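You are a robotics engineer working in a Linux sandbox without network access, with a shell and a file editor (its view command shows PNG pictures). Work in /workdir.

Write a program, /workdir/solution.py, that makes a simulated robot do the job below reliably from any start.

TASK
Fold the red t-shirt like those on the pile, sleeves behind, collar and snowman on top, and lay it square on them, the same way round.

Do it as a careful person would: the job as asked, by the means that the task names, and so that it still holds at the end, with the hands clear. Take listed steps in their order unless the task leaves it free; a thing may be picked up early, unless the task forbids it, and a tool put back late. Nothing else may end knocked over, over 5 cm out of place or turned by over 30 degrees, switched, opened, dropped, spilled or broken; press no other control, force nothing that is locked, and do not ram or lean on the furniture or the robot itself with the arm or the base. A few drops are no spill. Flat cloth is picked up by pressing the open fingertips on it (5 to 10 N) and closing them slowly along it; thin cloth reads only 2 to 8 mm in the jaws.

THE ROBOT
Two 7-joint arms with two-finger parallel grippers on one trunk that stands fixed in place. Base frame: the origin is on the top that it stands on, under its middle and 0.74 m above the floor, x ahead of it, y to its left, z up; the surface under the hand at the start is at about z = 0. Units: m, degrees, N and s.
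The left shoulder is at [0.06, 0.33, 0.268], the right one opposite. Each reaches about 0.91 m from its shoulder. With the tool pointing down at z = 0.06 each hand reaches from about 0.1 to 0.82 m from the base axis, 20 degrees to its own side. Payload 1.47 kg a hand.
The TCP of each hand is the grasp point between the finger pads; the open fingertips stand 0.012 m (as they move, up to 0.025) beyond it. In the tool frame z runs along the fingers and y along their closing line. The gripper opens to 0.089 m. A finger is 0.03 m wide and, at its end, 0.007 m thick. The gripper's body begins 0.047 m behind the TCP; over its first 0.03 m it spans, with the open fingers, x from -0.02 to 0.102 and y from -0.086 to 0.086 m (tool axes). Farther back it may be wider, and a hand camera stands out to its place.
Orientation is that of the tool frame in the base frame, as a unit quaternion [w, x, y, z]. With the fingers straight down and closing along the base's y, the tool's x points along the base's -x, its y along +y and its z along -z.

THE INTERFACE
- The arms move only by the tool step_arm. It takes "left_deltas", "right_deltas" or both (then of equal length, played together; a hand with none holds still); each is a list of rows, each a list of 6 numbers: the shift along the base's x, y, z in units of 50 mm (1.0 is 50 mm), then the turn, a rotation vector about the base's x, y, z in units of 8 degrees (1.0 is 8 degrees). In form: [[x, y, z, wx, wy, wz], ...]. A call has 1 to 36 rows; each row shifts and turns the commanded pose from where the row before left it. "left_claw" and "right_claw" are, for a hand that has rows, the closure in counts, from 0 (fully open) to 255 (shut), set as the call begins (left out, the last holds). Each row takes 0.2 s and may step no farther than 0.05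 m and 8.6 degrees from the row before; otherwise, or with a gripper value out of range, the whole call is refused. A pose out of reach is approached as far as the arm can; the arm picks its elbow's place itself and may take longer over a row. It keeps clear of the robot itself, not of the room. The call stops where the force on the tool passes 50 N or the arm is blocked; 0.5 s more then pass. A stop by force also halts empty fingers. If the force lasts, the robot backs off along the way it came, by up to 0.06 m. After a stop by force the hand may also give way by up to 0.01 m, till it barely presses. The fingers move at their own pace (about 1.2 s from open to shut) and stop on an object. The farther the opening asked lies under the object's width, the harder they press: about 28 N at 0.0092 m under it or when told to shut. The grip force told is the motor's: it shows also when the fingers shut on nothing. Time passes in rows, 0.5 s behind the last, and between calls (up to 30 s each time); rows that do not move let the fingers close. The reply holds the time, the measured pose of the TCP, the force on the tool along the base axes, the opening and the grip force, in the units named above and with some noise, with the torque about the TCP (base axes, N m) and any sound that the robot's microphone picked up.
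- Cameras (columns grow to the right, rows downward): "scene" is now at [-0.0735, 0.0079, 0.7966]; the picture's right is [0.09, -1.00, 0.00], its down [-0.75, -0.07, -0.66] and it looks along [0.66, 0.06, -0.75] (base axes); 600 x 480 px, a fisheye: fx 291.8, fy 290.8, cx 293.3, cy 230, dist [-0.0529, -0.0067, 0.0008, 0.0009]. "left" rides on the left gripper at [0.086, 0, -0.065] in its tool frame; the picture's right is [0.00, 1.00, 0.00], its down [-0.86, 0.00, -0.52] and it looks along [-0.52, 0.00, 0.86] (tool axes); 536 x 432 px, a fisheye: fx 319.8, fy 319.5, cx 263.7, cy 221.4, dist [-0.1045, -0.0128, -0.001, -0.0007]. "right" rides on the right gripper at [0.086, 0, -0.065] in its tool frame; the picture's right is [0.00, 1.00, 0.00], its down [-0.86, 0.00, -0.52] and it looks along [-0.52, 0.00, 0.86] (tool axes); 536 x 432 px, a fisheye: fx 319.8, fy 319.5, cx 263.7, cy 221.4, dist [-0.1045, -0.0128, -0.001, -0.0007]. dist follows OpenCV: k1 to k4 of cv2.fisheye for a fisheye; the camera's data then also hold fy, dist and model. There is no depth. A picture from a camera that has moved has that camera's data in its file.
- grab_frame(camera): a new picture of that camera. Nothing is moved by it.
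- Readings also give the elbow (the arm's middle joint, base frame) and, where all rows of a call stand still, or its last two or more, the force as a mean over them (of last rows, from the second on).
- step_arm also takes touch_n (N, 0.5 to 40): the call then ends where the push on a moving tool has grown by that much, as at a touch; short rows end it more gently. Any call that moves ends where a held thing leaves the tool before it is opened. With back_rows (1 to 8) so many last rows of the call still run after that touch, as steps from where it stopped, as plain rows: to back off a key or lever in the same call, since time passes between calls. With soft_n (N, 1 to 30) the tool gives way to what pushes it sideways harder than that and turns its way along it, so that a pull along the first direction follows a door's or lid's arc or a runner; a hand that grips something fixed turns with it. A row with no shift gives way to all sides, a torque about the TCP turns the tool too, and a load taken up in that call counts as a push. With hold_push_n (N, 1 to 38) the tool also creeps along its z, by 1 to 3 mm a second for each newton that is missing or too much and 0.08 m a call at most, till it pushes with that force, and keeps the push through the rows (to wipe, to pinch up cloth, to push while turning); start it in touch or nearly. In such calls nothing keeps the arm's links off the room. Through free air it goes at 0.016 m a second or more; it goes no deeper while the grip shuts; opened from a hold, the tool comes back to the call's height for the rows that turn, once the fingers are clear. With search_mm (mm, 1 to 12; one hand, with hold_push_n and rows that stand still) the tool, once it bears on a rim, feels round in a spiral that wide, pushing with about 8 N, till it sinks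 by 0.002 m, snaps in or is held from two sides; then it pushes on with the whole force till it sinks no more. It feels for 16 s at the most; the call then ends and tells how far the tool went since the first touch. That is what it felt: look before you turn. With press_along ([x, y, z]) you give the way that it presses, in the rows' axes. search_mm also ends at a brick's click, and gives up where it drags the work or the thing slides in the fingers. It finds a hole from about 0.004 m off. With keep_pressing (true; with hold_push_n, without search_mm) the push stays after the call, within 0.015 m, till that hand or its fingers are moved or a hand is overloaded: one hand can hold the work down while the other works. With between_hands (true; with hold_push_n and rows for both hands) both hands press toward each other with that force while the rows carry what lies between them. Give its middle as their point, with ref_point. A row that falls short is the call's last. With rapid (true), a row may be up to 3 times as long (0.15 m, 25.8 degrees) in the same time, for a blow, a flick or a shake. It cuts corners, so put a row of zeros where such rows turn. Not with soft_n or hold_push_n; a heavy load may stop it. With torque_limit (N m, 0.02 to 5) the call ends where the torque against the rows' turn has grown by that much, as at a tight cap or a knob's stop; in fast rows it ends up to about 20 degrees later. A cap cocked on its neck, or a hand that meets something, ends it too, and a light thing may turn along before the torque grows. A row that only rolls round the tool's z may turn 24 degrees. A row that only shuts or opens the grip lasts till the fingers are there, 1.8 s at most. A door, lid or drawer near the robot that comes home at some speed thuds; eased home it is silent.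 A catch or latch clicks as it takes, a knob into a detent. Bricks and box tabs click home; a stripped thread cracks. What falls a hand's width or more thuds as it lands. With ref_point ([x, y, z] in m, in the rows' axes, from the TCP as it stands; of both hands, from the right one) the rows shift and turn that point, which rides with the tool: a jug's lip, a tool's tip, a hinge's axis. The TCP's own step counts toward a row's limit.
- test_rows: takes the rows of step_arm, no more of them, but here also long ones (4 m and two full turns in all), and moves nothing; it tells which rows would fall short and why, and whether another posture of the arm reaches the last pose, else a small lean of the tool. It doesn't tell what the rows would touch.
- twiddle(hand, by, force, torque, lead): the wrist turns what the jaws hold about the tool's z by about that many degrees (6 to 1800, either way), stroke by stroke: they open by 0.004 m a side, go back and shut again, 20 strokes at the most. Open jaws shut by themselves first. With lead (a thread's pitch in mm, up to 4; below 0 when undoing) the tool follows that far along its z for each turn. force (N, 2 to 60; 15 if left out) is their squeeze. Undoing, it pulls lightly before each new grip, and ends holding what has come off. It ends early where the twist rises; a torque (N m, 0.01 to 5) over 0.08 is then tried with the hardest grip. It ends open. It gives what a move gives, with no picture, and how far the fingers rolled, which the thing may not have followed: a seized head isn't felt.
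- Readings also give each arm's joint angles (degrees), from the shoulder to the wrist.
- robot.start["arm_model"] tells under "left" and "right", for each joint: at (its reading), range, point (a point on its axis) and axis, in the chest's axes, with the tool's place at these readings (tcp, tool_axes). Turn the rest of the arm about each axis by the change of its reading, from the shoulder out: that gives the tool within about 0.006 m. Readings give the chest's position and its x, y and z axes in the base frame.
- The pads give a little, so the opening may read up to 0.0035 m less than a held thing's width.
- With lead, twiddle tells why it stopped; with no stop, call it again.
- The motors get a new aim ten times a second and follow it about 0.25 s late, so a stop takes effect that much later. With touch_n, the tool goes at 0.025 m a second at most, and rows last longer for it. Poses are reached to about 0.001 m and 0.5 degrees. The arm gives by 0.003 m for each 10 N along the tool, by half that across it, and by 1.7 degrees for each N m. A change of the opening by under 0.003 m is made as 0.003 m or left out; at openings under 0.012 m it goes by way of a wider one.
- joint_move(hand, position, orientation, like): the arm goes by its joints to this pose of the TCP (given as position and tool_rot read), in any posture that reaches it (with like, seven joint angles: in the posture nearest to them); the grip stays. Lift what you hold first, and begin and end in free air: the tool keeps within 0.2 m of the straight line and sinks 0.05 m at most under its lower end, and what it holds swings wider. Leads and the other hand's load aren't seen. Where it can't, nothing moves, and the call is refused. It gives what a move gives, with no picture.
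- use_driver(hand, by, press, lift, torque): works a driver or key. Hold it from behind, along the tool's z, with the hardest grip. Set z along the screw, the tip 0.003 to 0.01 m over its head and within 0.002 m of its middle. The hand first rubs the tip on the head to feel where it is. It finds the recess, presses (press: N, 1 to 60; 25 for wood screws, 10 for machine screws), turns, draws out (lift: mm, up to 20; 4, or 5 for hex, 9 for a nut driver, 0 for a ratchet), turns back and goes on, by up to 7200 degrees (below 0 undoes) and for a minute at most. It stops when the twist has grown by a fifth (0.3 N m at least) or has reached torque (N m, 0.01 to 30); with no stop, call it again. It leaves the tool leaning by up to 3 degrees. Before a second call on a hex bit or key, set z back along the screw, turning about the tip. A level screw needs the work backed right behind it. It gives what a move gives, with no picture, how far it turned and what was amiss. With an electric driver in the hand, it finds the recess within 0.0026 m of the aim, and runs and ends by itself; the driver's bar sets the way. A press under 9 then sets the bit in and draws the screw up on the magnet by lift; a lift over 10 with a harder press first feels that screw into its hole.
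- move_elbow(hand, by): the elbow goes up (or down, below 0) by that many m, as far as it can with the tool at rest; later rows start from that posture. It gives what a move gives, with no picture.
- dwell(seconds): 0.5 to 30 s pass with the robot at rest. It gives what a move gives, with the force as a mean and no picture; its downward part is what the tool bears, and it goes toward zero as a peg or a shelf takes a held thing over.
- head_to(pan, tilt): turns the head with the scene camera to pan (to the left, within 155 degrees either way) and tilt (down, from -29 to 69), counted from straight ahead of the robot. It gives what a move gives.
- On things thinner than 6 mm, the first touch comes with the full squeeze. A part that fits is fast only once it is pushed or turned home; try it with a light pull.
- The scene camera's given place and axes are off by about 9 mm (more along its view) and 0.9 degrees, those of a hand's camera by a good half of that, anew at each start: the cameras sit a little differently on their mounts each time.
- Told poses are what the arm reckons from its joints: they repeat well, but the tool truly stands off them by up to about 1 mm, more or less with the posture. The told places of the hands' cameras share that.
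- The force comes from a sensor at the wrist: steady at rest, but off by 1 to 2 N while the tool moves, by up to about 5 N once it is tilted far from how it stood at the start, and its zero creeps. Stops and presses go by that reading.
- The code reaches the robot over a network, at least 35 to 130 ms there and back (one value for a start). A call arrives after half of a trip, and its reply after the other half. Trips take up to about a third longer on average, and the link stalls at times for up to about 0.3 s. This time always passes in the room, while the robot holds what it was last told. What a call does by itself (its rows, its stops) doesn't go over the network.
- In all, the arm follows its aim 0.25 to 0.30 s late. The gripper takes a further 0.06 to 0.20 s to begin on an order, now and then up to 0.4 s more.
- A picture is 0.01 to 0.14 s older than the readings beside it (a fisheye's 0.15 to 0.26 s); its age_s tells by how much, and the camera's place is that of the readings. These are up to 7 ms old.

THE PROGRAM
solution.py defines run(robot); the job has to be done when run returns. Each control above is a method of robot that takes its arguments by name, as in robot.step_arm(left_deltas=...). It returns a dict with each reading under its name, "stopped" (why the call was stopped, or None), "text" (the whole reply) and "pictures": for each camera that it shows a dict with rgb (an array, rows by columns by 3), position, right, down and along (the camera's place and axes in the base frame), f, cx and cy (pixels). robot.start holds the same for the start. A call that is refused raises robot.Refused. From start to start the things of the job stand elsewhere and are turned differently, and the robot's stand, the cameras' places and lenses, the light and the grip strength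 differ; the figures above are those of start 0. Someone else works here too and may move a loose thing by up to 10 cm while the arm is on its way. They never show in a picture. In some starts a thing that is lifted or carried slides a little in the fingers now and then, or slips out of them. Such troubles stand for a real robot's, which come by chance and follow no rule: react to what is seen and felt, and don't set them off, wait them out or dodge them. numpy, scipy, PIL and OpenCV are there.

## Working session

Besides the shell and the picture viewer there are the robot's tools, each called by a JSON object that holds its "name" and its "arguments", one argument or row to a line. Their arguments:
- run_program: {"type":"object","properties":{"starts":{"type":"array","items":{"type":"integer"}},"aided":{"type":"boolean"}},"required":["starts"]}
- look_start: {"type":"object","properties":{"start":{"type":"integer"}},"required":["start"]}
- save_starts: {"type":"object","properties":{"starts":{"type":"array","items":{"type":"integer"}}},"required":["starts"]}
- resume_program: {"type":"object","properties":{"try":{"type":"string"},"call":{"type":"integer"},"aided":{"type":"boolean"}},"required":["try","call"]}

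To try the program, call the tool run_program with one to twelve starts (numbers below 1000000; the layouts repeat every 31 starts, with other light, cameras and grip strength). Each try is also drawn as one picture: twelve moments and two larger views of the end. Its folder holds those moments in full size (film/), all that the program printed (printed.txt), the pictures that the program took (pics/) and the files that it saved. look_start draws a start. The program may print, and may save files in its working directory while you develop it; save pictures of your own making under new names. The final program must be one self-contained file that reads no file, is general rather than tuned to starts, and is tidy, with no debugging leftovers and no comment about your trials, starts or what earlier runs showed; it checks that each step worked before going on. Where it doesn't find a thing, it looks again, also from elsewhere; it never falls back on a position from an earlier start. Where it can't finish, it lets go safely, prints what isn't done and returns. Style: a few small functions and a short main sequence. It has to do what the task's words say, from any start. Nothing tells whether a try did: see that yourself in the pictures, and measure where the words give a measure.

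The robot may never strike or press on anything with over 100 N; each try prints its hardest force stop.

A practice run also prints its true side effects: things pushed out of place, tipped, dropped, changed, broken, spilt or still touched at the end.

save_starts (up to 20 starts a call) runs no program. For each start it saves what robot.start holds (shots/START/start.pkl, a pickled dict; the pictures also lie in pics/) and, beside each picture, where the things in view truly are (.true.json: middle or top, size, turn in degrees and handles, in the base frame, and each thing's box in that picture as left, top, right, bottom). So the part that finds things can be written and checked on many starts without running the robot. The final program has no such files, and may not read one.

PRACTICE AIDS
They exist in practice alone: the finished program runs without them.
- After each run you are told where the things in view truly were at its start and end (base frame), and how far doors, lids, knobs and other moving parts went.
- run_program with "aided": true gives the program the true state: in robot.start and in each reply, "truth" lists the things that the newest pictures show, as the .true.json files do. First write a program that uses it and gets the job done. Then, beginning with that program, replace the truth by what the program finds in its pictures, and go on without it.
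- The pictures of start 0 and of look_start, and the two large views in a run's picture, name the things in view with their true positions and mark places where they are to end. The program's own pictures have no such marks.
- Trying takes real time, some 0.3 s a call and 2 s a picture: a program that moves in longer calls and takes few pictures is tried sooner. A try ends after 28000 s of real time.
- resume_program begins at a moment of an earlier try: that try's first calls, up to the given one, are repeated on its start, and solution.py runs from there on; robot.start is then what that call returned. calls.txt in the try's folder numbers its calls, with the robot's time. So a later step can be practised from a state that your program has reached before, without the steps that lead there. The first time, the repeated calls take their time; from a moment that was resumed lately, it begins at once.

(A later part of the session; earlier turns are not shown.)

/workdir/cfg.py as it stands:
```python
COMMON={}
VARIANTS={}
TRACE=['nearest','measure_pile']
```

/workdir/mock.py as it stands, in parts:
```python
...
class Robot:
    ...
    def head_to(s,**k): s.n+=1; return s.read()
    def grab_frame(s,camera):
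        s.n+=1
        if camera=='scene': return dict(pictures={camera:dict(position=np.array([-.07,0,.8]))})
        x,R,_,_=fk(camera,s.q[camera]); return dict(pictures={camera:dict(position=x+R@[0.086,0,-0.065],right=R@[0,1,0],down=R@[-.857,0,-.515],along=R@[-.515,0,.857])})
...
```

{"name": "run_program", "arguments": {
  "starts": [63,78,55,82,71,54,60,57,67,72,77,81],
  "aided": false
}}

```text
start 63: the program ran to its end; ended at 132 s after 72 calls; force stops 0; side effects: none; picture: runs/047_start63/film.png
truly, at the start (base frame, m): red t-shirt middle [0.255, 0.02, 0.002], its own corners (two of the hem, then the upper outer ends) [[0.473, -0.113, 0.002], [0.446, 0.187, 0.003], [0.134, 0.24, 0.003], [0.175, -0.219, 0.003]], the middle of its top edge [0.076, 0.004, 0.002], 100% lying open; folded red t-shirt middle [0.25, 0.424, 0.051], turned 70.0 degrees; folded red t-shirt middle [0.256, 0.431, 0.03], turned 71.0 degrees; folded red t-shirt middle [0.25, 0.427, 0.01], turned 68.0 degrees; yarn peg middle [0.253, -0.47, 0.065], turned 90.0 degrees; yarn peg middle [0.197, -0.47, 0.065], turned 90.0 degrees
truly, at the end (base frame, m): red t-shirt middle [0.263, 0.423, 0.075], its own corners (two of the hem, then the upper outer ends) [[0.169, 0.422, 0.068], [0.191, 0.484, 0.07], [0.228, 0.463, 0.07], [0.239, 0.467, 0.079]], the middle of its top edge [0.17, 0.456, 0.067], 28% lying open; yarn peg middle [0.253, -0.47, 0.065], turned 90.0 degrees; folded red t-shirt middle [0.25, 0.424, 0.051], turned 70.0 degrees; yarn peg middle [0.197, -0.47, 0.065], turned 90.0 degrees; yarn peg middle [0.253, -0.525, 0.065], turned 90.0 degrees; folded red t-shirt middle [0.256, 0.431, 0.03], turned 71.0 degrees; yarn peg middle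 [0.197, -0.525, 0.065], turned 90.0 degrees; folded red t-shirt middle [0.25, 0.427, 0.01], turned 68.0 degrees; peg block middle [0.225, -0.54, 0.015], turned 90.0 degrees; swift arm middle [0.37, -0.58, 0.008], turned 90.0 degrees
Done: the shirt lies folded on the pile.

start 78: the program ran to its end; ended at 133 s after 72 calls; force stops 0; side effects: none; picture: runs/047_start78/film.png
truly, at the start (base frame, m): red t-shirt middle [0.255, -0.03, 0.002], its own corners (two of the hem, then the upper outer ends) [[0.473, -0.163, 0.002], [0.446, 0.137, 0.003], [0.134, 0.19, 0.003], [0.174, -0.269, 0.003]], the middle of its top edge [0.076, -0.046, 0.002], 100% lying open; folded red t-shirt middle [0.276, 0.336, 0.051], turned 121.0 degrees; yarn peg middle [0.253, -0.52, 0.065], turned 90.0 degrees; folded red t-shirt middle [0.275, 0.346, 0.03], turned 122.0 degrees; folded red t-shirt middle [0.274, 0.337, 0.01], turned 120.0 degrees; yarn peg middle [0.197, -0.52, 0.065], turned 90.0 degrees; yarn peg middle [0.253, -0.575, 0.065], turned 90.0 degrees
truly, at the end (base frame, m): red t-shirt middle [0.287, 0.34, 0.074], its own corners (two of the hem, then the upper outer ends) [[0.24, 0.245, 0.066], [0.177, 0.323, 0.069], [0.264, 0.309, 0.066], [0.234, 0.338, 0.07]], the middle of its top edge [0.207, 0.287, 0.068], 29% lying open; folded red t-shirt middle [0.276, 0.336, 0.051], turned 121.0 degrees; yarn peg middle [0.253, -0.52, 0.065], turned 90.0 degrees; folded red t-shirt middle [0.275, 0.347, 0.03], turned 122.0 degrees; yarn peg middle [0.197, -0.52, 0.065], turned 90.0 degrees; folded red t-shirt middle [0.274, 0.337, 0.01], turned 120.0 degrees; yarn peg middle [0.253, -0.575, 0.065], turned 90.0 degrees; yarn peg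 middle [0.197, -0.575, 0.065], turned 90.0 degrees; peg block middle [0.225, -0.59, 0.015], turned 90.0 degrees; swift arm middle [0.37, -0.63, 0.008], turned 90.0 degrees
Done: the shirt lies folded on the pile.

start 55: the program ran to its end; ended at 234 s after 166 calls; force stops 0; side effects: none; picture: runs/047_start55/film.png
truly, at the start (base frame, m): red t-shirt middle [0.255, -0.03, 0.002], its own corners (two of the hem, then the upper outer ends) [[0.473, -0.163, 0.002], [0.446, 0.137, 0.003], [0.134, 0.19, 0.003], [0.174, -0.269, 0.003]], the middle of its top edge [0.076, -0.046, 0.002], 100% lying open; folded red t-shirt middle [0.272, 0.386, 0.051], turned 115.0 degrees; folded red t-shirt middle [0.272, 0.392, 0.03], turned 116.0 degrees; folded red t-shirt middle [0.269, 0.383, 0.01], turned 114.0 degrees; yarn peg middle [0.253, -0.52, 0.065], turned 90.0 degrees; yarn peg middle [0.197, -0.52, 0.065], turned 90.0 degrees
truly, at the end (base frame, m): red t-shirt middle [0.297, 0.006, 0.022], its own corners (two of the hem, then the upper outer ends) [[0.312, -0.038, 0.003], [0.302, 0.035, 0.004], [0.341, 0.011, 0.01], [0.294, 0.031, 0.006]], the middle of its top edge [0.263, 0.014, 0.002], 20% lying open; yarn peg middle [0.253, -0.52, 0.065], turned 90.0 degrees; yarn peg middle [0.197, -0.52, 0.065], turned 90.0 degrees; yarn peg middle [0.253, -0.575, 0.065], turned 90.0 degrees; yarn peg middle [0.197, -0.575, 0.065], turned 90.0 degrees; peg block middle [0.225, -0.59, 0.015], turned 90.0 degrees; swift arm middle [0.37, -0.63, 0.008], turned 90.0 degrees; folded red t-shirt middle [0.272, 0.386, 0.051], turned 115.0 degrees
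Trouble: step_arm was stopped: stopped in row 21 (left hand): the arm was blocked; the commanded pose is now the measured one
Trouble: joint_move was refused: it found no way there; nothing moved
Trouble: joint_move was refused: it found no way there; nothing moved
Trouble: joint_move was refused: it found no way there; nothing moved
Trouble: joint_move was refused: it found no way there; nothing moved
Not done: the shirt does not lie folded on the pile.

start 82: the program ran to its end; ended at 124 s after 72 calls; force stops 0; side effects: none; picture: runs/047_start82/film.png
truly, at the start (base frame, m): red t-shirt middle [0.255, -0.03, 0.002], its own corners (two of the hem, then the upper outer ends) [[0.473, -0.163, 0.002], [0.446, 0.137, 0.003], [0.134, 0.19, 0.003], [0.174, -0.269, 0.003]], the middle of its top edge [0.076, -0.046, 0.002], 100% lying open; folded red t-shirt middle [0.28, 0.35, 0.051], turned 112.0 degrees; folded red t-shirt middle [0.279, 0.354, 0.03], turned 113.0 degrees; folded red t-shirt middle [0.276, 0.345, 0.01], turned 110.0 degrees; yarn peg middle [0.253, -0.52, 0.065], turned 90.0 degrees; yarn peg middle [0.197, -0.52, 0.065], turned 90.0 degrees
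truly, at the end (base frame, m): red t-shirt middle [0.291, 0.352, 0.076], its own corners (two of the hem, then the upper outer ends) [[0.226, 0.263, 0.072], [0.201, 0.38, 0.072], [0.237, 0.356, 0.068], [0.253, 0.342, 0.079]], the middle of its top edge [0.204, 0.303, 0.065], 30% lying open; folded red t-shirt middle [0.28, 0.35, 0.051], turned 112.0 degrees; yarn peg middle [0.253, -0.52, 0.065], turned 90.0 degrees; folded red t-shirt middle [0.279, 0.354, 0.03], turned 113.0 degrees; yarn peg middle [0.197, -0.52, 0.065], turned 90.0 degrees; folded red t-shirt middle [0.276, 0.345, 0.01], turned 110.0 degrees; yarn peg middle [0.253, -0.575, 0.065], turned 90.0 degrees; yarn peg middle [0.197, -0.575, 0.065], turned 90.0 degrees; peg block middle [0.225, -0.59, 0.015], turned 90.0 degrees; swift arm middle [0.37, -0.63, 0.008], turned 90.0 degrees
Done: the shirt lies folded on the pile.

start 71: the program ran to its end; ended at 129 s after 72 calls; force stops 0; side effects: none; picture: runs/047_start71/film.png
truly, at the start (base frame, m): red t-shirt middle [0.255, -0.03, 0.002], its own corners (two of the hem, then the upper outer ends) [[0.473, -0.163, 0.002], [0.446, 0.137, 0.003], [0.134, 0.19, 0.003], [0.174, -0.269, 0.003]], the middle of its top edge [0.076, -0.046, 0.002], 100% lying open; folded red t-shirt middle [0.318, 0.307, 0.051], turned 115.0 degrees; folded red t-shirt middle [0.317, 0.313, 0.03], turned 116.0 degrees; folded red t-shirt middle [0.314, 0.304, 0.01], turned 113.0 degrees; yarn peg middle [0.253, -0.52, 0.065], turned 90.0 degrees; yarn peg middle [0.197, -0.52, 0.065], turned 90.0 degrees; yarn peg middle [0.253, -0.575, 0.065], turned 90.0 degrees; yarn peg middle [0.197, -0.575, 0.065], turned 90.0 degrees
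truly, at the end (base frame, m): red t-shirt middle [0.326, 0.306, 0.074], its own corners (two of the hem, then the upper outer ends) [[0.261, 0.225, 0.064], [0.244, 0.289, 0.073], [0.278, 0.312, 0.069], [0.251, 0.284, 0.075]], the middle of its top edge [0.239, 0.273, 0.067], 28% lying open; folded red t-shirt middle [0.318, 0.307, 0.051], turned 115.0 degrees; yarn peg middle [0.253, -0.52, 0.065], turned 90.0 degrees; folded red t-shirt middle [0.317, 0.313, 0.03], turned 116.0 degrees; yarn peg middle [0.197, -0.52, 0.065], turned 90.0 degrees; folded red t-shirt middle [0.314, 0.304, 0.01], turned 113.0 degrees; yarn peg middle [0.253, -0.575, 0.065], turned 90.0 degrees; yarn peg middle [0.197, -0.575, 0.065], turned 90.0 degrees; peg block middle [0.225, -0.59, 0.015], turned 90.0 degrees; swift arm middle [0.37, -0.63, 0.008], turned 90.0 degrees
Done: the shirt lies folded on the pile.

start 54: the program ran to its end; ended at 132 s after 72 calls; force stops 0; side effects: none; picture: runs/047_start54/film.png
truly, at the start (base frame, m): red t-shirt middle [0.255, -0.03, 0.002], its own corners (two of the hem, then the upper outer ends) [[0.473, -0.163, 0.002], [0.446, 0.137, 0.003], [0.134, 0.19, 0.003], [0.174, -0.269, 0.003]], the middle of its top edge [0.076, -0.046, 0.002], 100% lying open; folded red t-shirt middle [0.357, 0.366, 0.051], turned 97.0 degrees; folded red t-shirt middle [0.357, 0.37, 0.03], turned 98.0 degrees; folded red t-shirt middle [0.352, 0.363, 0.01], turned 96.0 degrees; yarn peg middle [0.253, -0.52, 0.065], turned 90.0 degrees; yarn peg middle [0.197, -0.52, 0.065], turned 90.0 degrees
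truly, at the end (base frame, m): red t-shirt middle [0.365, 0.365, 0.073], its own corners (two of the hem, then the upper outer ends) [[0.278, 0.329, 0.069], [0.273, 0.38, 0.073], [0.321, 0.356, 0.068], [0.296, 0.373, 0.076]], the middle of its top edge [0.269, 0.361, 0.072], 28% lying open; folded red t-shirt middle [0.357, 0.366, 0.051], turned 97.0 degrees; yarn peg middle [0.253, -0.52, 0.065], turned 90.0 degrees; folded red t-shirt middle [0.357, 0.37, 0.03], turned 98.0 degrees; yarn peg middle [0.197, -0.52, 0.065], turned 90.0 degrees; folded red t-shirt middle [0.352, 0.363, 0.01], turned 96.0 degrees; yarn peg middle [0.253, -0.575, 0.065], turned 90.0 degrees; yarn peg middle [0.197, -0.575, 0.065], turned 90.0 degrees; peg block middle [0.225, -0.59, 0.015], turned 90.0 degrees; swift arm middle [0.37, -0.63, 0.008], turned 90.0 degrees
Done: the shirt lies folded on the pile.

start 60: the program ran to its end; ended at 132 s after 78 calls; force stops 0; side effects: none; picture: runs/047_start60/film.png
truly, at the start (base frame, m): red t-shirt middle [0.255, -0.03, 0.002], its own corners (two of the hem, then the upper outer ends) [[0.473, -0.163, 0.002], [0.446, 0.137, 0.003], [0.134, 0.19, 0.003], [0.174, -0.269, 0.003]], the middle of its top edge [0.076, -0.046, 0.002], 100% lying open; folded red t-shirt middle [0.327, 0.375, 0.051], turned 99.0 degrees; yarn peg middle [0.253, -0.52, 0.065], turned 90.0 degrees; folded red t-shirt middle [0.327, 0.379, 0.03], turned 101.0 degrees; folded red t-shirt middle [0.323, 0.372, 0.01], turned 98.0 degrees; yarn peg middle [0.197, -0.52, 0.065], turned 90.0 degrees; yarn peg middle [0.253, -0.575, 0.065], turned 90.0 degrees
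truly, at the end (base frame, m): red t-shirt middle [0.338, 0.379, 0.072], its own corners (two of the hem, then the upper outer ends) [[0.248, 0.322, 0.068], [0.245, 0.378, 0.069], [0.307, 0.35, 0.067], [0.294, 0.427, 0.077]], the middle of its top edge [0.239, 0.377, 0.071], 29% lying open; folded red t-shirt middle [0.327, 0.375, 0.051], turned 99.0 degrees; yarn peg middle [0.253, -0.52, 0.065], turned 90.0 degrees; folded red t-shirt middle [0.327, 0.379, 0.03], turned 101.0 degrees; yarn peg middle [0.197, -0.52, 0.065], turned 90.0 degrees; folded red t-shirt middle [0.323, 0.372, 0.01], turned 98.0 degrees; yarn peg middle [0.253, -0.575, 0.065], turned 90.0 degrees; yarn peg middle [0.197, -0.575, 0.065], turned 90.0 degrees; peg block middle [0.225, -0.59, 0.015], turned 90.0 degrees; swift arm middle [0.37, -0.63, 0.008], turned 90.0 degrees
Done: the shirt lies folded on the pile.

start 57: the program ran to its end; ended at 127 s after 72 calls; force stops 0; side effects: none; picture: runs/047_start57/film.png
truly, at the start (base frame, m): red t-shirt middle [0.255, -0.03, 0.002], its own corners (two of the hem, then the upper outer ends) [[0.473, -0.163, 0.002], [0.446, 0.137, 0.003], [0.134, 0.19, 0.003], [0.174, -0.269, 0.003]], the middle of its top edge [0.076, -0.046, 0.002], 100% lying open; folded red t-shirt middle [0.286, 0.363, 0.051], turned 62.0 degrees; folded red t-shirt middle [0.295, 0.369, 0.03], turned 63.0 degrees; folded red t-shirt middle [0.287, 0.365, 0.01], turned 60.0 degrees; yarn peg middle [0.253, -0.52, 0.065], turned 90.0 degrees; yarn peg middle [0.197, -0.52, 0.065], turned 90.0 degrees; yarn peg middle [0.253, -0.575, 0.065], turned 90.0 degrees
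truly, at the end (base frame, m): red t-shirt middle [0.296, 0.359, 0.074], its own corners (two of the hem, then the upper outer ends) [[0.201, 0.374, 0.07], [0.231, 0.428, 0.07], [0.252, 0.363, 0.066], [0.256, 0.396, 0.071]], the middle of its top edge [0.21, 0.41, 0.066], 29% lying open; folded red t-shirt middle [0.286, 0.363, 0.051], turned 62.0 degrees; yarn peg middle [0.253, -0.52, 0.065], turned 90.0 degrees; folded red t-shirt middle [0.295, 0.369, 0.03], turned 63.0 degrees; yarn peg middle [0.197, -0.52, 0.065], turned 90.0 degrees; folded red t-shirt middle [0.287, 0.365, 0.01], turned 60.0 degrees; yarn peg middle [0.253, -0.575, 0.065], turned 90.0 degrees; yarn peg middle [0.197, -0.575, 0.065], turned 90.0 degrees; peg block middle [0.225, -0.59, 0.015], turned 90.0 degrees; swift arm middle [0.37, -0.63, 0.008], turned 90.0 degrees
Done: the shirt lies folded on the pile.

start 67: the program ran to its end; ended at 131 s after 72 calls; force stops 0; side effects: none; picture: runs/047_start67/film.png
truly, at the start (base frame, m): red t-shirt middle [0.255, -0.03, 0.002], its own corners (two of the hem, then the upper outer ends) [[0.473, -0.163, 0.002], [0.446, 0.137, 0.003], [0.134, 0.19, 0.003], [0.174, -0.269, 0.003]], the middle of its top edge [0.076, -0.046, 0.002], 100% lying open; folded red t-shirt middle [0.314, 0.307, 0.051], turned 64.0 degrees; folded red t-shirt middle [0.322, 0.313, 0.03], turned 65.0 degrees; folded red t-shirt middle [0.315, 0.31, 0.01], turned 62.0 degrees; yarn peg middle [0.253, -0.52, 0.065], turned 90.0 degrees; yarn peg middle [0.197, -0.52, 0.065], turned 90.0 degrees; yarn peg middle [0.253, -0.575, 0.065], turned 90.0 degrees; yarn peg middle [0.197, -0.575, 0.065], turned 90.0 degrees
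truly, at the end (base frame, m): red t-shirt middle [0.322, 0.304, 0.073], its own corners (two of the hem, then the upper outer ends) [[0.221, 0.319, 0.074], [0.247, 0.354, 0.071], [0.277, 0.319, 0.068], [0.307, 0.363, 0.075]], the middle of its top edge [0.236, 0.347, 0.074], 28% lying open; folded red t-shirt middle [0.314, 0.307, 0.051], turned 64.0 degrees; yarn peg middle [0.253, -0.52, 0.065], turned 90.0 degrees; folded red t-shirt middle [0.322, 0.313, 0.03], turned 65.0 degrees; yarn peg middle [0.197, -0.52, 0.065], turned 90.0 degrees; folded red t-shirt middle [0.315, 0.31, 0.01], turned 62.0 degrees; yarn peg middle [0.253, -0.575, 0.065], turned 90.0 degrees; yarn peg middle [0.197, -0.575, 0.065], turned 90.0 degrees; peg block middle [0.225, -0.59, 0.015], turned 90.0 degrees; swift arm middle [0.37, -0.63, 0.008], turned 90.0 degrees
Done: the shirt lies folded on the pile.

start 72: the program ran to its end; ended at 136 s after 72 calls; force stops 0; side effects: none; picture: runs/047_start72/film.png
truly, at the start (base frame, m): red t-shirt middle [0.255, -0.03, 0.002], its own corners (two of the hem, then the upper outer ends) [[0.473, -0.163, 0.002], [0.446, 0.137, 0.003], [0.134, 0.19, 0.003], [0.174, -0.269, 0.003]], the middle of its top edge [0.076, -0.046, 0.002], 100% lying open; folded red t-shirt middle [0.337, 0.364, 0.051], turned 66.0 degrees; folded red t-shirt middle [0.344, 0.37, 0.03], turned 67.0 degrees; folded red t-shirt middle [0.337, 0.367, 0.01], turned 64.0 degrees; yarn peg middle [0.253, -0.52, 0.065], turned 90.0 degrees
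truly, at the end (base frame, m): red t-shirt middle [0.342, 0.359, 0.072], its own corners (two of the hem, then the upper outer ends) [[0.233, 0.359, 0.071], [0.267, 0.42, 0.07], [0.302, 0.349, 0.067], [0.293, 0.402, 0.073]], the middle of its top edge [0.263, 0.412, 0.073], 29% lying open; folded red t-shirt middle [0.337, 0.363, 0.051], turned 66.0 degrees; yarn peg middle [0.253, -0.52, 0.065], turned 90.0 degrees; folded red t-shirt middle [0.344, 0.37, 0.03], turned 67.0 degrees; yarn peg middle [0.197, -0.52, 0.065], turned 90.0 degrees; folded red t-shirt middle [0.337, 0.366, 0.01], turned 64.0 degrees; yarn peg middle [0.253, -0.575, 0.065], turned 90.0 degrees; yarn peg middle [0.197, -0.575, 0.065], turned 90.0 degrees; peg block middle [0.225, -0.59, 0.015], turned 90.0 degrees; swift arm middle [0.37, -0.63, 0.008], turned 90.0 degrees
Done: the shirt lies folded on the pile.

start 77: the program ran to its end; ended at 128 s after 72 calls; force stops 0; side effects: none; picture: runs/047_start77/film.png
truly, at the start (base frame, m): red t-shirt middle [0.255, -0.03, 0.002], its own corners (two of the hem, then the upper outer ends) [[0.473, -0.163, 0.002], [0.446, 0.137, 0.003], [0.134, 0.19, 0.003], [0.174, -0.269, 0.003]], the middle of its top edge [0.076, -0.046, 0.002], 100% lying open; folded red t-shirt middle [0.285, 0.386, 0.051], turned 98.0 degrees; folded red t-shirt middle [0.285, 0.39, 0.03], turned 99.0 degrees; folded red t-shirt middle [0.28, 0.383, 0.01], turned 97.0 degrees; yarn peg middle [0.253, -0.52, 0.065], turned 90.0 degrees; yarn peg middle [0.197, -0.52, 0.065], turned 90.0 degrees; yarn peg middle [0.253, -0.575, 0.065], turned 90.0 degrees
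truly, at the end (base frame, m): red t-shirt middle [0.293, 0.386, 0.074], its own corners (two of the hem, then the upper outer ends) [[0.203, 0.345, 0.067], [0.189, 0.417, 0.068], [0.249, 0.384, 0.066], [0.241, 0.409, 0.08]], the middle of its top edge [0.202, 0.367, 0.07], 27% lying open; folded red t-shirt middle [0.285, 0.386, 0.051], turned 98.0 degrees; yarn peg middle [0.253, -0.52, 0.065], turned 90.0 degrees; folded red t-shirt middle [0.285, 0.39, 0.03], turned 100.0 degrees; yarn peg middle [0.197, -0.52, 0.065], turned 90.0 degrees; folded red t-shirt middle [0.28, 0.383, 0.01], turned 97.0 degrees; yarn peg middle [0.253, -0.575, 0.065], turned 90.0 degrees; yarn peg middle [0.197, -0.575, 0.065], turned 90.0 degrees; peg block middle [0.225, -0.59, 0.015], turned 90.0 degrees; swift arm middle [0.37, -0.63, 0.008], turned 90.0 degrees
Done: the shirt lies folded on the pile.

start 81: the program ran to its end; ended at 137 s after 72 calls; force stops 0; side effects: none; picture: runs/047_start81/film.png
truly, at the start (base frame, m): red t-shirt middle [0.255, -0.03, 0.002], its own corners (two of the hem, then the upper outer ends) [[0.473, -0.163, 0.002], [0.446, 0.137, 0.003], [0.134, 0.19, 0.003], [0.174, -0.269, 0.003]], the middle of its top edge [0.076, -0.046, 0.002], 100% lying open; folded red t-shirt middle [0.343, 0.379, 0.051], turned 87.0 degrees; folded red t-shirt middle [0.343, 0.386, 0.03], turned 88.0 degrees; folded red t-shirt middle [0.338, 0.38, 0.01], turned 86.0 degrees; yarn peg middle [0.253, -0.52, 0.065], turned 90.0 degrees
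truly, at the end (base frame, m): red t-shirt middle [0.355, 0.377, 0.074], its own corners (two of the hem, then the upper outer ends) [[0.255, 0.34, 0.067], [0.252, 0.43, 0.07], [0.313, 0.372, 0.066], [0.334, 0.432, 0.081]], the middle of its top edge [0.26, 0.386, 0.068], 27% lying open; folded red t-shirt middle [0.343, 0.379, 0.051], turned 87.0 degrees; yarn peg middle [0.253, -0.52, 0.065], turned 90.0 degrees; folded red t-shirt middle [0.343, 0.386, 0.03], turned 88.0 degrees; yarn peg middle [0.197, -0.52, 0.065], turned 90.0 degrees; folded red t-shirt middle [0.338, 0.38, 0.01], turned 86.0 degrees; yarn peg middle [0.253, -0.575, 0.065], turned 90.0 degrees; yarn peg middle [0.197, -0.575, 0.065], turned 90.0 degrees; peg block middle [0.225, -0.59, 0.015], turned 90.0 degrees; swift arm middle [0.37, -0.63, 0.008], turned 90.0 degrees
Done: the shirt lies folded on the pile.
```

```bash
cd /workdir && python3 uv.py 047 && python3 pr.py 047 && cut -c1-220 runs/047_start55/calls.txt | sed -n 40,110p; echo; cut -c1-120 runs/047_start60/calls.txt | sed -n 1,80p | awk '{print $1,$2,$3,$4,$5}' | tr '\n' ';'
```

```text
047_54  L 84 85 88 88 88 R 76 75 86 92 91 | u -94 98 m 17 5 fill 0.87 | strip L 88 86 74 R 72 73 76
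047_57  L 78 81 86 92 90 R 90 85 85 87 88 | u -97 99 m 17 -5 fill 0.88 | strip L 90 90 82 R 71 73 74
047_60  L 84 85 93 99 94 R 83 81 86 90 94 | u -102 104 m 19 1 fill 0.84 | strip L 94 93 74 R 73 76 77
047_63  L 88 86 88 89 90 R 84 84 86 86 86 | u -95 106 m 20 0 fill 0.91 | strip L 92 93 82 R 81 83 81
047_67  L 80 82 89 96 91 R 79 78 81 83 83 | u -106 89 m 13 -3 fill 0.86 | strip L 82 87 76 R 68 72 75
047_71  L 79 80 82 81 80 R 85 88 99 110 115 | u -97 99 m 14 -2 fill 0.85 | strip L 94 89 74 R 72 77 82
047_72  L 87 89 92 94 95 R 81 82 87 94 97 | u -102 101 m 22 2 fill 0.87 | strip L 94 90 73 R 73 77 82
047_77  L 82 81 83 82 83 R 82 89 99 103 104 | u -105 96 m 15 -8 fill 0.87 | strip L 95 91 75 R 71 75 78
047_78  L 87 82 87 88 87 R 83 85 97 104 105 | u -97 105 m 23 -2 fill 0.86 | strip L 96 95 84 R 71 74 80
047_81  L 88 89 91 90 91 R 72 73 75 81 85 | u -95 99 m 21 4 fill 0.87 | strip L 91 87 73 R 71 74 77
047_82  L 93 88 96 100 97 R 87 88 94 95 90 | u -95 104 m 15 -3 fill 0.88 | strip L 96 94 82 R 83 80 79
   mean L [85. 84. 89. 91. 90.] R [82. 83. 89. 93. 94.] flare sd [4.2 9.5]
40 72.6 s grab_frame
41 74.3 s joint_move
42 75.4 s dwell
43 75.5 s grab_frame
44 77.4 s joint_move
45 78.5 s dwell
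46 78.6 s grab_frame
47 82.3 s joint_move
48 83.4 s dwell
49 83.5 s grab_frame
50 87.0 s joint_move
51 88.8 s joint_move
52 90.9 s step_arm
53 91.0 s grab_frame
54 93.3 s step_arm
55 96.0 s step_arm
56 97.7 s step_arm
57 102.9 s step_arm
58 103.0 s grab_frame
59 105.3 s step_arm
60 110.0 s step_arm
61 112.3 s step_arm
62 113.3 s step_arm
63 114.3 s step_arm
64 115.7 s step_arm
65 117.5 s step_arm
66 119.6 s step_arm
67 121.8 s step_arm
68 123.1 s step_arm
69 123.9 s step_arm
70 126.6 s step_arm
71 128.4 s step_arm
72 129.5 s head_to
73 131.6 s joint_move
74 133.3 s joint_move
75 134.9 s step_arm
76 135.0 s grab_frame
77 136.6 s joint_move
78 137.7 s dwell
79 137.8 s grab_frame
80 139.2 s joint_move
81 140.3 s dwell
82 140.4 s grab_frame
83 143.0 s joint_move
84 144.1 s dwell
85 144.2 s grab_frame
86 146.3 s joint_move
87 147.4 s dwell
88 147.5 s grab_frame
89 148.9 s joint_move
90 149.9 s dwell
91 150.1 s grab_frame
92 152.2 s step_arm
93 153.0 s step_arm
94 154.1 s head_to
95 154.9 s joint_move
96 157.1 s joint_move
97 159.7 s step_arm
98 159.8 s grab_frame
99 161.6 s joint_move
100 162.7 s dwell
101 162.8 s grab_frame
102 164.1 s joint_move
103 165.2 s dwell
104 165.3 s grab_frame
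105 168.1 s joint_move
106 169.2 s dwell
107 169.3 s grab_frame
108 171.4 s joint_move
109 172.5 s dwell
110 172.6 s grab_frame

1 1.3 s head_to ;2 4.9 s joint_move ;3 10.8 s joint_move ;4 11.7 s step_arm ;5 11.7 s grab_frame ;6 16.0 s joint_move ;7 17.0 s dwell ;8 17.1 s grab_frame ;9 21.6 s joint_move ;10 22.6 s dwell ;11 22.7 s grab_frame ;12 24.2 s joint_move ;13 25.2 s dwell ;14 25.3 s grab_frame ;15 27.0 s joint_move ;16 28.1 s dwell ;17 28.1 s grab_frame ;18 30.1 s joint_move ;19 31.1 s dwell ;20 31.2 s grab_frame ;21 32.4 s joint_move ;22 33.5 s dwell ;23 33.5 s grab_frame ;24 35.5 s joint_move ;25 36.5 s dwell ;26 36.6 s grab_frame ;27 39.6 s joint_move ;28 40.7 s dwell ;29 40.7 s grab_frame ;30 44.5 s joint_move ;31 46.4 s joint_move ;32 48.0 s step_arm ;33 48.1 s grab_frame ;34 50.2 s step_arm ;35 55.8 s step_arm ;36 57.5 s step_arm ;37 60.2 s step_arm ;38 64.8 s step_arm ;39 69.0 s step_arm ;40 70.2 s step_arm ;41 72.2 s step_arm ;42 73.2 s head_to ;43 75.3 s joint_move ;44 77.6 s joint_move ;45 79.2 s step_arm ;46 79.2 s grab_frame ;47 80.8 s joint_move ;48 82.0 s dwell ;49 82.0 s grab_frame ;50 84.0 s joint_move ;51 85.0 s dwell ;52 85.1 s grab_frame ;53 89.0 s joint_move ;54 90.0 s dwell ;55 90.0 s grab_frame ;56 92.6 s joint_move ;57 94.5 s joint_move ;58 96.6 s step_arm ;59 96.7 s grab_frame ;60 99.1 s step_arm ;61 102.1 s step_arm ;62 103.7 s step_arm ;63 108.9 s step_arm ;64 108.9 s grab_frame ;65 111.2 s step_arm ;66 116.2 s step_arm ;67 117.4 s step_arm ;68 119.4 s step_arm ;69 122.0 s step_arm ;70 123.9 s joint_move ;71 125.8 s joint_move ;72 127.6 s step_arm ;73 129.0 s joint_move ;74 130.0 s dwell ;75 130.1 s grab_frame ;76 131.2 s joint_move ;77 132.3 s dwell ;78 132.4 s grab_frame ;
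```

View /workdir/tmp/e.png

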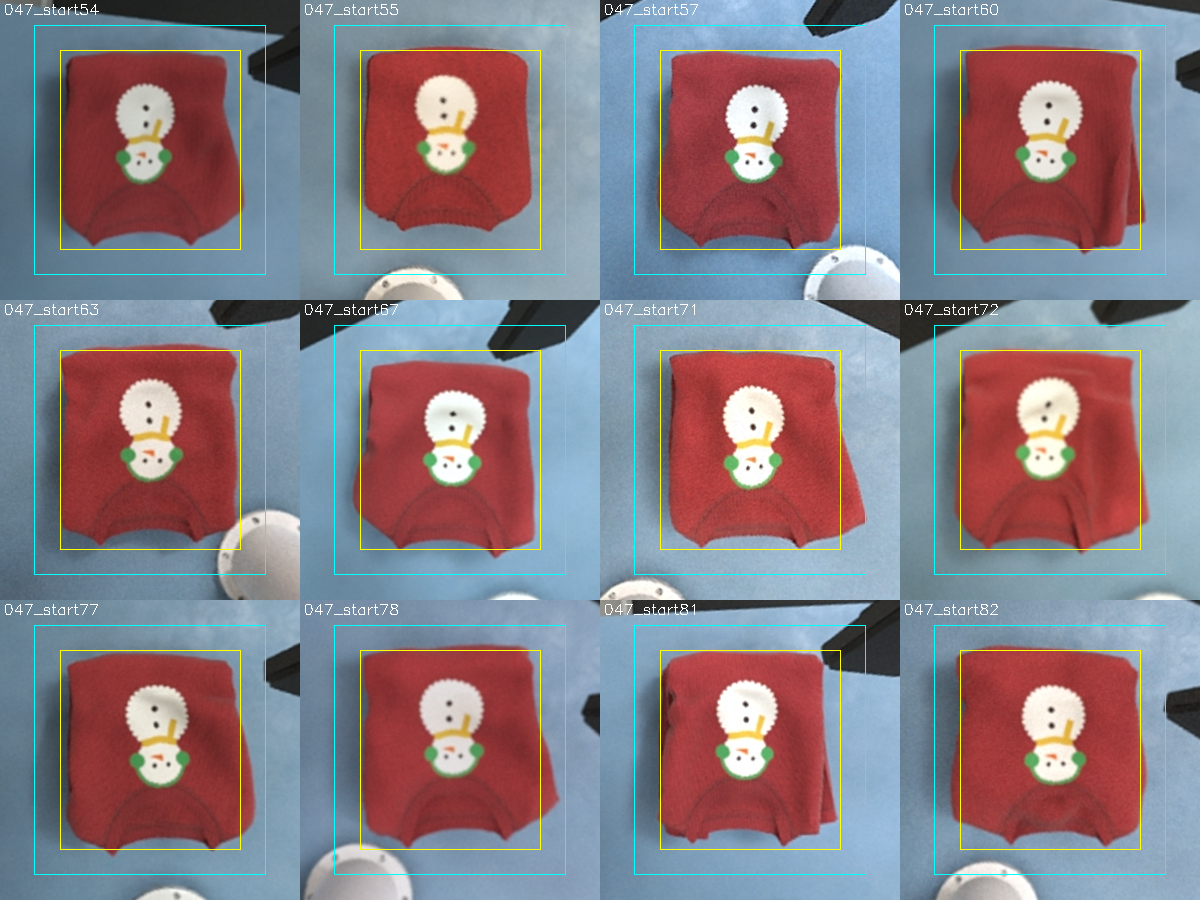

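View /workdir/runs/047_start55/film.png

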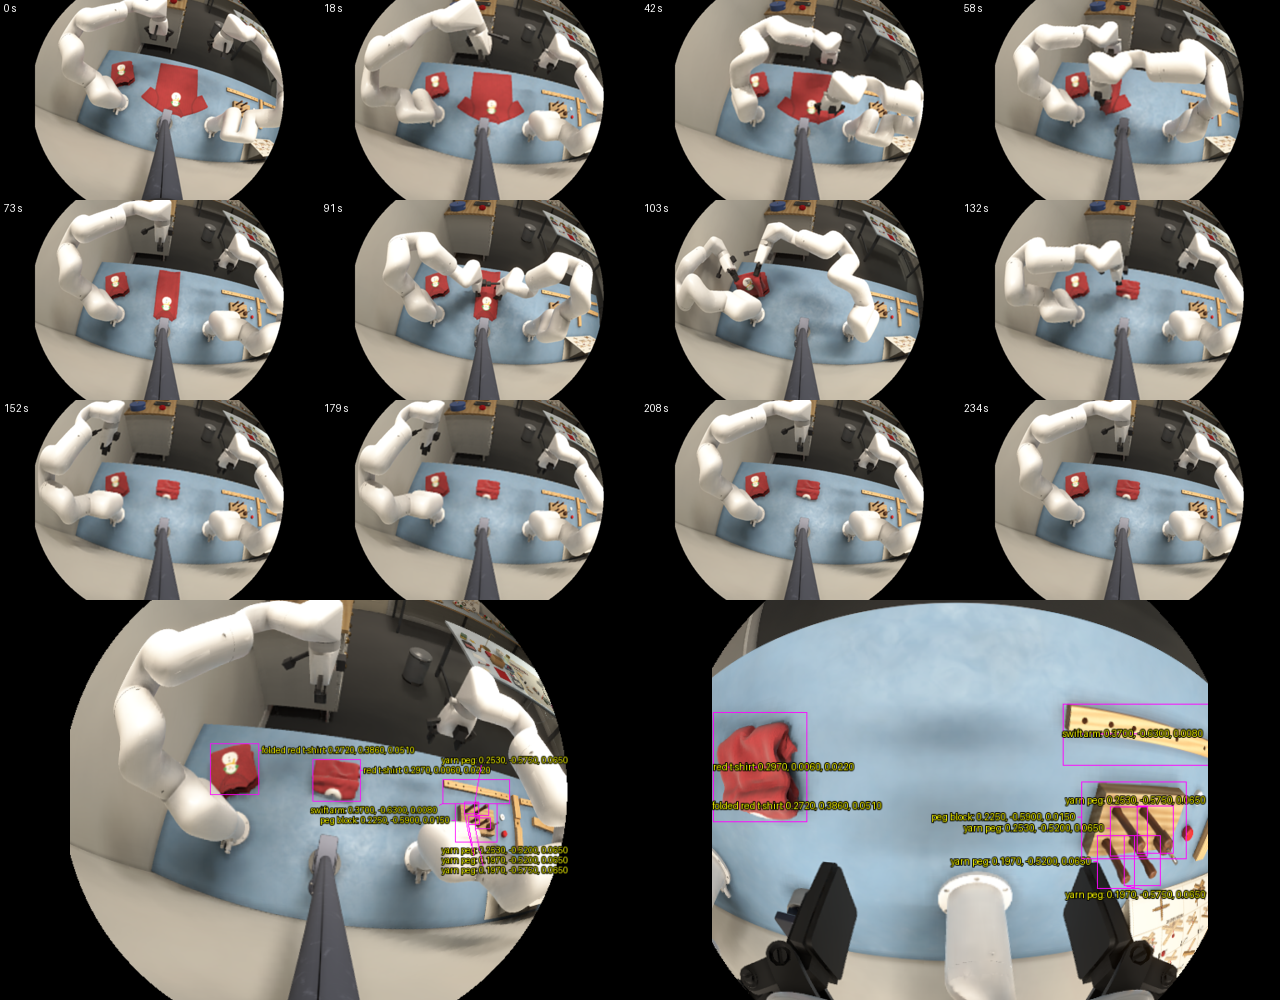

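```bash
cd /workdir && cat mock.py; ls runs/047_start55 runs/047_start55/film; ls runs/047_start55/pics | tr '\n' ' '; cat e_d.py; cat bx.sh
```

```text
"""kinematic dry run of sol.py"""
import numpy as np,pickle,sys,importlib
from scipy.spatial.transform import Rotation as Rot
S=pickle.load(open('/workdir/shots/0/start.pkl','rb'))
CH=np.array([0,0,0.268])
M={h:{k:np.array(v,float) for k,v in S['arm_model'][h].items()} for h in('left','right')}
def rod(a,t):
    K=np.array([[0,-a[2],a[1]],[a[2],0,-a[0]],[-a[1],a[0],0]]); return np.eye(3)+np.sin(t)*K+(1-np.cos(t))*K@K
def fk(h,q):
    m=M[h]; Rm=np.eye(3); t=np.zeros(3); P=[];A=[]
    for i in range(7):
        p=Rm@m['point'][i]+t; a=Rm@m['axis'][i]; a=a/np.linalg.norm(a); P.append(p+CH);A.append(a)
        r=rod(a,np.radians(q[i]-m['at'][i])); Rm=r@Rm; t=r@(t-p)+p
    return Rm@m['tcp']+t+CH, Rm@m['tool_axes'].T, np.array(P),np.array(A)
def ik(h,q,p,R,it=30,like=None):
    q=np.array(q,float)
    for n in range(it):
        x,rr,P,A=fk(h,q); e=np.r_[p-x,Rot.from_matrix(R@rr.T).as_rotvec()*0.3]
        if np.linalg.norm(e)<3e-4 and (like is None or n>it*0.7): break
        J=np.c_[np.cross(A,x-P),A*0.3].T
        Ji=J.T@np.linalg.inv(J@J.T+1e-4*np.eye(6)); dq=Ji@e
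        if like is not None and n<it*0.7: dq+=0.3*(np.eye(7)-np.linalg.pinv(J)@J)@np.radians(like-q)
        dq*=min(1,0.2/np.abs(dq).max()); q+=np.degrees(dq)
        q=np.clip(q,M[h]['range'][:,0],M[h]['range'][:,1])
    return q,np.linalg.norm(e)
def segd(a,b,c,d):
    s=np.linspace(0,1,9)[:,None]; return np.linalg.norm((a+s*(b-a))[:,None]-(c+s*(d-c))[None],axis=2).min()
def caps(h,q):
    x,R,P,A=fk(h,q); z=R[:,2]; cam=x+R@[0.086,0,-0.065]
    return [(P[1],P[2],.05),(P[3],P[4],.05),(P[4],P[6],.05),(P[6],x-0.1*z,.042),(cam,cam-0.03*z,.02)]
class Refused(Exception): pass
class Robot:
    Refused=Refused
    def __init__(s,start=S,verbose=False):
        s.q={h:np.array(start[h+'_joint angles'],float) for h in M}; s.cmd={h:fk(h,s.q[h])[:2] for h in M}
        s.n=0; s.verbose=verbose; s.worst={}; s.t=0; s.start=dict(start,**s.read()); s.cur={}
    def read(s):
        d=dict(stopped=None,time=s.t,text='')
        for h in M:
            x,R,P,A=fk(h,s.q[h]); d.update({h+'_position':x,h+'_tool_rot':Rot.from_matrix(R).as_quat(scalar_first=True),h+'_gripper_width':0.005,h+'_joint angles':s.q[h].copy(),h+'_force':[0,0,0],h+'_grip_force':0,h+'_elbow':P[3]})
        return d
    def note(s,k,v):
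        if v<s.worst.get(k,(9e9,))[0]: s.worst[k]=(v,s.n)
        s.cur[k]=min(v,s.cur.get(k,9e9))
    def check(s):
        for h in M:
            x,R,P,A=fk(h,s.q[h]); c=h[0]
            s.note(c+'wall',P[2:5,0].min()+0.155)
            s.note(c+'near',np.linalg.norm(P[5]-P[1])-0.13); s.note(c+'far',0.648-np.linalg.norm(P[5]-P[1]))
            s.note(c+'lim',np.minimum(s.q[h]-M[h]['range'][:,0],M[h]['range'][:,1]-s.q[h]).min()/1000)
            s.note(c+'low',P[2:6,2].min()-0.17)
            s.note(c+'mast',min(segd(a,b,np.array([-.05,0,0]),np.array([-.08,0,.8]))-r-.035 for a,b,r in caps(h,s.q[h])))
            if h=='left': s.note('lside',0.58-P[2:6,1].max())
        s.note('arms',min(segd(a,b,c,d)-r-t for a,b,r in caps('left',s.q['left']) for c,d,t in caps('right',s.q['right'])))
    def end(s,name):
        if s.verbose: print(s.n,name,*[f"{h[0]} {fk(h,s.q[h])[0].round(3).tolist()} {s.q[h].round().astype(int).tolist()}".replace(', ',',') for h in M],{k:round(float(v),3) for k,v in s.cur.items() if v<0.04})
        s.cur={}; return s.read()
    def step_arm(s,left_deltas=None,right_deltas=None,**k):
        s.n+=1; D={h:d for h,d in(('left',left_deltas),('right',right_deltas)) if d is not None}
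        N=len(next(iter(D.values()))); assert 1<=N<=36
        for i in range(N):
            for h,d in D.items():
                r=np.array(d[i],float); assert np.linalg.norm(r[:3])<=1.0001 and np.linalg.norm(r[3:])*8<=8.6
                s.cmd[h]=(s.cmd[h][0]+r[:3]*0.05,Rot.from_rotvec(r[3:]*8,degrees=True).as_matrix()@s.cmd[h][1])
                s.q[h],e=ik(h,s.q[h],*s.cmd[h]); s.note(h[0]+'err',0.05-e*10)
            s.check(); s.t+=0.2
        return s.end('step')
    def joint_move(s,hand,position,orientation,like=None):
        s.n+=1; R=Rot.from_quat(orientation,scalar_first=True).as_matrix(); like=np.array(like,float)
        q,e=ik(hand,like,np.array(position),R,100,like); q0=s.q[hand]; s.note(hand[0]+'err',0.05-e*10)
        for u in np.linspace(0,1,10): s.q[hand]=q0+(q-q0)*u; s.check()
        s.cmd[hand]=(np.array(position),R); s.t+=3
        return s.end('joint')
    def dwell(s,seconds): s.n+=1; s.t+=seconds; return s.read()
    def head_to(s,**k): s.n+=1; return s.read()
    def grab_frame(s,camera):
        s.n+=1
        if camera=='scene': return dict(pictures={camera:dict(position=np.array([-.07,0,.8]))})
        x,R,_,_=fk(camera,s.q[camera]); return dict(pictures={camera:dict(position=x+R@[0.086,0,-0.065],right=R@[0,1,0],down=R@[-.857,0,-.515],along=R@[-.515,0,.857])})
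if __name__=='__main__':
    for h,q in(('right',[10,-49,18,159,16,77,14]),): print(fk(h,q)[2].round(3))
    print(M['left']['range'],M['right']['range'])
runs/047_start55:
calls.txt
film
film.png
pics
printed.txt
solution.py

runs/047_start55/film:
00_0s.png
01_18s.png
02_42s.png
03_58s.png
04_73s.png
05_91s.png
06_103s.png
07_132s.png
08_152s.png
09_179s.png
10_208s.png
11_234s.png
000_left.json 000_left.png 000_right.json 000_right.png 000_scene.json 000_scene.png 006_scene.json 006_scene.png 010_left.json 010_left.png 014_left.json 014_left.png 017_left.json 017_left.png 021_left.json 021_left.png 024_left.json 024_left.png 028_left.json 028_left.png 033_scene.json 033_scene.png 050_scene.json 050_scene.png 053_left.json 053_left.png 057_left.json 057_left.png 060_left.json 060_left.png 066_scene.json 066_scene.png 073_scene.json 073_scene.png 095_scene.json 095_scene.png 098_left.json 098_left.png 101_left.json 101_left.png 105_left.json 105_left.png 108_left.json 108_left.png 111_left.json 111_left.png 120_scene.json 120_scene.png 123_left.json 123_left.png 126_left.json 126_left.png 130_left.json 130_left.png 133_left.json 133_left.png 136_left.json 136_left.png 145_scene.json 145_scene.png 148_left.json 148_left.png 151_left.json 151_left.png 154_left.json 154_left.png 158_left.json 158_left.png 161_left.json 161_left.png 170_scene.json 170_scene.png 173_left.json 173_left.png 176_left.json 176_left.png 179_left.json 179_left.png 183_left.json 183_left.png 186_left.json 186_left.png def experiment(rig,spy,strip,pile,T):
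    fold=0.008
    rig.swing("left", (strip.at(fold, 0.12, 0.16), tool(strip.yaw + 90, -5)))
    rig.swing("right", crosswise(strip, fold, 0.137, tilt=10)["right"])
    rig.move(crosswise(strip, fold, 0.075, tilt=P['t0']), crosswise(strip, fold, P['z2'], tilt=P['t0']), claw=P['claw2'])
    rig.pinch(); T('pinched')
    rig.move(crosswise(strip, fold, 0.025, tilt=P['t0']))
    for u,z,r in Q['way']:
        rig.move(crosswise(strip,fold+u,z,r),step=0.02); T('w')
    if Q.get('stop'): return
    rig.move(*route(strip,pile)[1:]); T('roll')
    lay_on_pile(rig,strip,pile); T('end')
    finish(rig,pile)
# sh bx.sh e_x.py RUN_DIR "params"
python3 - "$@" <<'P'
import sys,re
e,d,q=sys.argv[1:4]
L=open(f'runs/{d}/log.txt').read().split('\n')
def g(l): return [*eval(re.search(r'c=(\[.*?\])',l).group(1)),*[float(re.search(' '+k+r'=([-\d.]+)',l).group(1)) for k in('yaw','L','W')]]
S=g([l for l in L if 'top=0.012' in l][-1]); PL=g([l for l in L if 'measure_pile' in l][-2])[:3]
src=''.join(open(f).read() for f in('sol.py','harness.py','exp.py',e))+f"Q=dict({q},S={S},PL={PL})\n"
compile(src,'s','exec'); open('solution.py','w').write(src)
P
```

```bash
cd /workdir && cp sol.py sol_v6.py && cat > solution.py <<'EOF'
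def run(robot):
    print(robot.start['text'])
    robot.head_to(pan=65,tilt=35)
    robot.grab_frame(camera='scene')
    robot.grab_frame(camera='left')
EOF
python3 dry.py 24 | tail -22 | cut -c1-260
```

```text
38 step l [0.42,0.08,0.33] [35,-8,0,109,0,79,125] r [0.36,-0.3,0.27] [6,-35,0,141,0,74,6] {'rlim': 0.04}
40 joint l [0.301,0.237,0.355] [31,-20,-1,115,-9,111,115] r [0.36,-0.3,0.27] [6,-35,0,141,0,74,6] {'rlim': 0.04}
43 joint l [0.291,0.367,0.355] [12,-31,-1,124,-18,109,95] r [0.36,-0.3,0.27] [6,-35,0,141,0,74,6] {'rlim': 0.04}
46 joint l [0.272,-0.044,0.39] [67,8,-1,79,-9,111,154] r [0.36,-0.3,0.27] [6,-35,0,141,0,74,6] {'llim': 0.021, 'rlim': 0.04}
49 joint l [0.277,0.135,0.16] [41,-34,-1,160,4,51,127] r [0.36,-0.3,0.27] [6,-35,0,141,0,74,6] {'llim': 0.021, 'rlim': 0.04}
50 joint l [0.277,0.135,0.16] [41,-34,-1,160,4,51,127] r [0.277,-0.043,0.16] [52,-21,-2,152,9,42,-46] {'llim': 0.021, 'rlim': 0.029}
51 step l [0.277,0.076,0.036] [49,-3,0,161,18,17,122] r [0.277,-0.046,0.033] [73,1,-17,158,60,12,-92] {'llim': 0.02, 'rlim': 0.02, 'arms': 0.013}
52 step l [0.277,0.076,0.036] [49,-3,0,161,18,17,122] r [0.277,-0.046,0.033] [73,1,-17,158,60,12,-92] {'llim': 0.02, 'rlim': 0.023, 'arms': 0.013}
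53 step l [0.277,0.076,0.036] [49,-3,0,161,18,17,122] r [0.277,-0.046,0.033] [73,1,-17,158,60,12,-92] {'llim': 0.02, 'rlim': 0.023, 'arms': 0.013}
54 step l [0.277,0.081,0.118] [50,-25,-7,166,25,28,112] r [0.277,-0.052,0.114] [68,-22,-21,166,51,17,-90] {'llim': 0.015, 'rlim': 0.015, 'arms': 0.014}
55 step l [0.185,0.418,0.274] [21,-29,-58,133,-1,118,105] r [0.238,0.296,0.273] [59,51,-7,49,57,101,-46] {'llim': 0.017, 'lside': 0.008, 'rfar': 0.015, 'rlim': 0.015}
56 step l [0.163,0.404,0.215] [20,-31,-60,143,-5,109,104] r [0.218,0.283,0.211] [59,51,-6,60,59,99,-50] {'llim': 0.038, 'lside': 0.011, 'rfar': 0.019}
57 step l [0.32,0.477,0.105] [25,23,-67,128,27,86,61] r [0.367,0.352,0.105] [64,62,-15,50,50,67,-74] {'llim': 0.039, 'lside': 0.012, 'rfar': 0.014}
58 step l [0.32,0.477,0.105] [25,23,-67,128,27,86,61] r [0.367,0.352,0.105] [64,62,-15,50,50,67,-74] {'lside': 0.022, 'rfar': 0.017}
59 step l [0.32,0.477,0.208] [27,-28,-61,133,-5,82,94] r [0.37,0.354,0.205] [65,53,-17,50,47,70,-71] {'lside': 0.01, 'rfar': 0.017}
60 step l [0.32,0.477,0.208] [27,-28,-61,133,-5,82,94] r [0.35,-0.05,0.25] [69,-26,-29,140,3,50,-51] {'lside': 0.019}
61 joint l [0.32,0.477,0.208] [27,-28,-61,133,-5,82,94] r [0.36,-0.3,0.27] [6,-35,0,141,0,74,6] {'lside': 0.019, 'rlim': 0.04}
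62 joint l [0.42,0.08,0.33] [35,-8,0,109,0,79,125] r [0.36,-0.3,0.27] [6,-35,0,141,0,74,6] {'lside': 0.019, 'rlim': 0.04}
63 step l [0.42,0.08,0.33] [35,-8,0,109,0,79,125] r [0.36,-0.3,0.27] [6,-35,0,141,0,74,6] {'rlim': 0.04}
64 joint l [0.301,0.237,0.355] [31,-20,-1,115,-9,111,115] r [0.36,-0.3,0.27] [6,-35,0,141,0,74,6] {'rlim': 0.04}
67 joint l [0.291,0.367,0.355] [12,-31,-1,124,-18,109,95] r [0.36,-0.3,0.27] [6,-35,0,141,0,74,6] {'rlim': 0.04}
24 [0.272, 0.386] 25.0 t=102 {'lside': (0.008, 55), 'arms': (0.013, 51)}
```

{"name": "resume_program", "arguments": {
  "try": "047_start55",
  "call": 60
}}

```text
start 55: the program ran to its end; ended at 112 s after 3 calls; force stops 0; side effects: tee is still touched; picture: runs/048_start55/film.png
truly, at the start (base frame, m): red t-shirt middle [0.255, -0.03, 0.002], its own corners (two of the hem, then the upper outer ends) [[0.473, -0.163, 0.002], [0.446, 0.137, 0.003], [0.134, 0.19, 0.003], [0.174, -0.269, 0.003]], the middle of its top edge [0.076, -0.046, 0.002], 100% lying open; folded red t-shirt middle [0.272, 0.386, 0.051], turned 115.0 degrees; folded red t-shirt middle [0.272, 0.392, 0.03], turned 116.0 degrees; folded red t-shirt middle [0.269, 0.383, 0.01], turned 114.0 degrees; yarn peg middle [0.253, -0.52, 0.065], turned 90.0 degrees; yarn peg middle [0.197, -0.52, 0.065], turned 90.0 degrees
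truly, at the end (base frame, m): red t-shirt middle [0.275, 0.386, 0.08], its own corners (two of the hem, then the upper outer ends) [[0.208, 0.311, 0.07], [0.182, 0.373, 0.069], [0.235, 0.373, 0.066], [0.23, 0.414, 0.077]], the middle of its top edge [0.188, 0.352, 0.074], 24% lying open; folded red t-shirt middle [0.273, 0.386, 0.051], turned 115.0 degrees; folded red t-shirt middle [0.272, 0.392, 0.03], turned 116.0 degrees; folded red t-shirt middle [0.269, 0.383, 0.01], turned 114.0 degrees
time: 110.0
left_position: [0.3087, 0.4712, 0.1166]
left_tool_rot: [-0.023, 0.456, 0.82, -0.346]
left_force: [0.9, -1.6, -0.1]
left_torque: [-0.03, 0.09, -0.06]
left_gripper_width: 0.0072
left_grip_force: 19.1
left_joint angles: [26.3, 18.0, -67.9, 129.6, 23.3, 86.5, 64.6]
left_elbow: [0.1789, 0.3249, 0.541]
right_position: [0.3574, 0.3513, 0.115]
right_tool_rot: [-0.289, 0.534, 0.792, 0.058]
right_force: [-0.9, 1.2, -0.2]
right_torque: [0.03, 0.02, -0.07]
right_gripper_width: 0.0068
right_grip_force: 23.5
right_joint angles: [62.3, 61.6, -11.5, 48.4, 47.2, 69.5, -71.6]
right_elbow: [0.201, -0.085, 0.362]
left joints allow a turn about the tool's z of: [250.0, -130.0]
right joints allow a turn about the tool's z of: [250.0, -110.0]
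the left wrist leant on something, up to 20 N
chest position: [0.0001, 0.0001, 0.2679]
chest axes: [[1.0, 0.0, 0.0], [0.0, 1.0, 0.0], [0.0, 0.0, 1.0]]
head pan, tilt: [10.0, 65.0]
stops so far: 1
stopped in row 21 (left hand): the arm was blocked; the commanded pose is now the measured one
```

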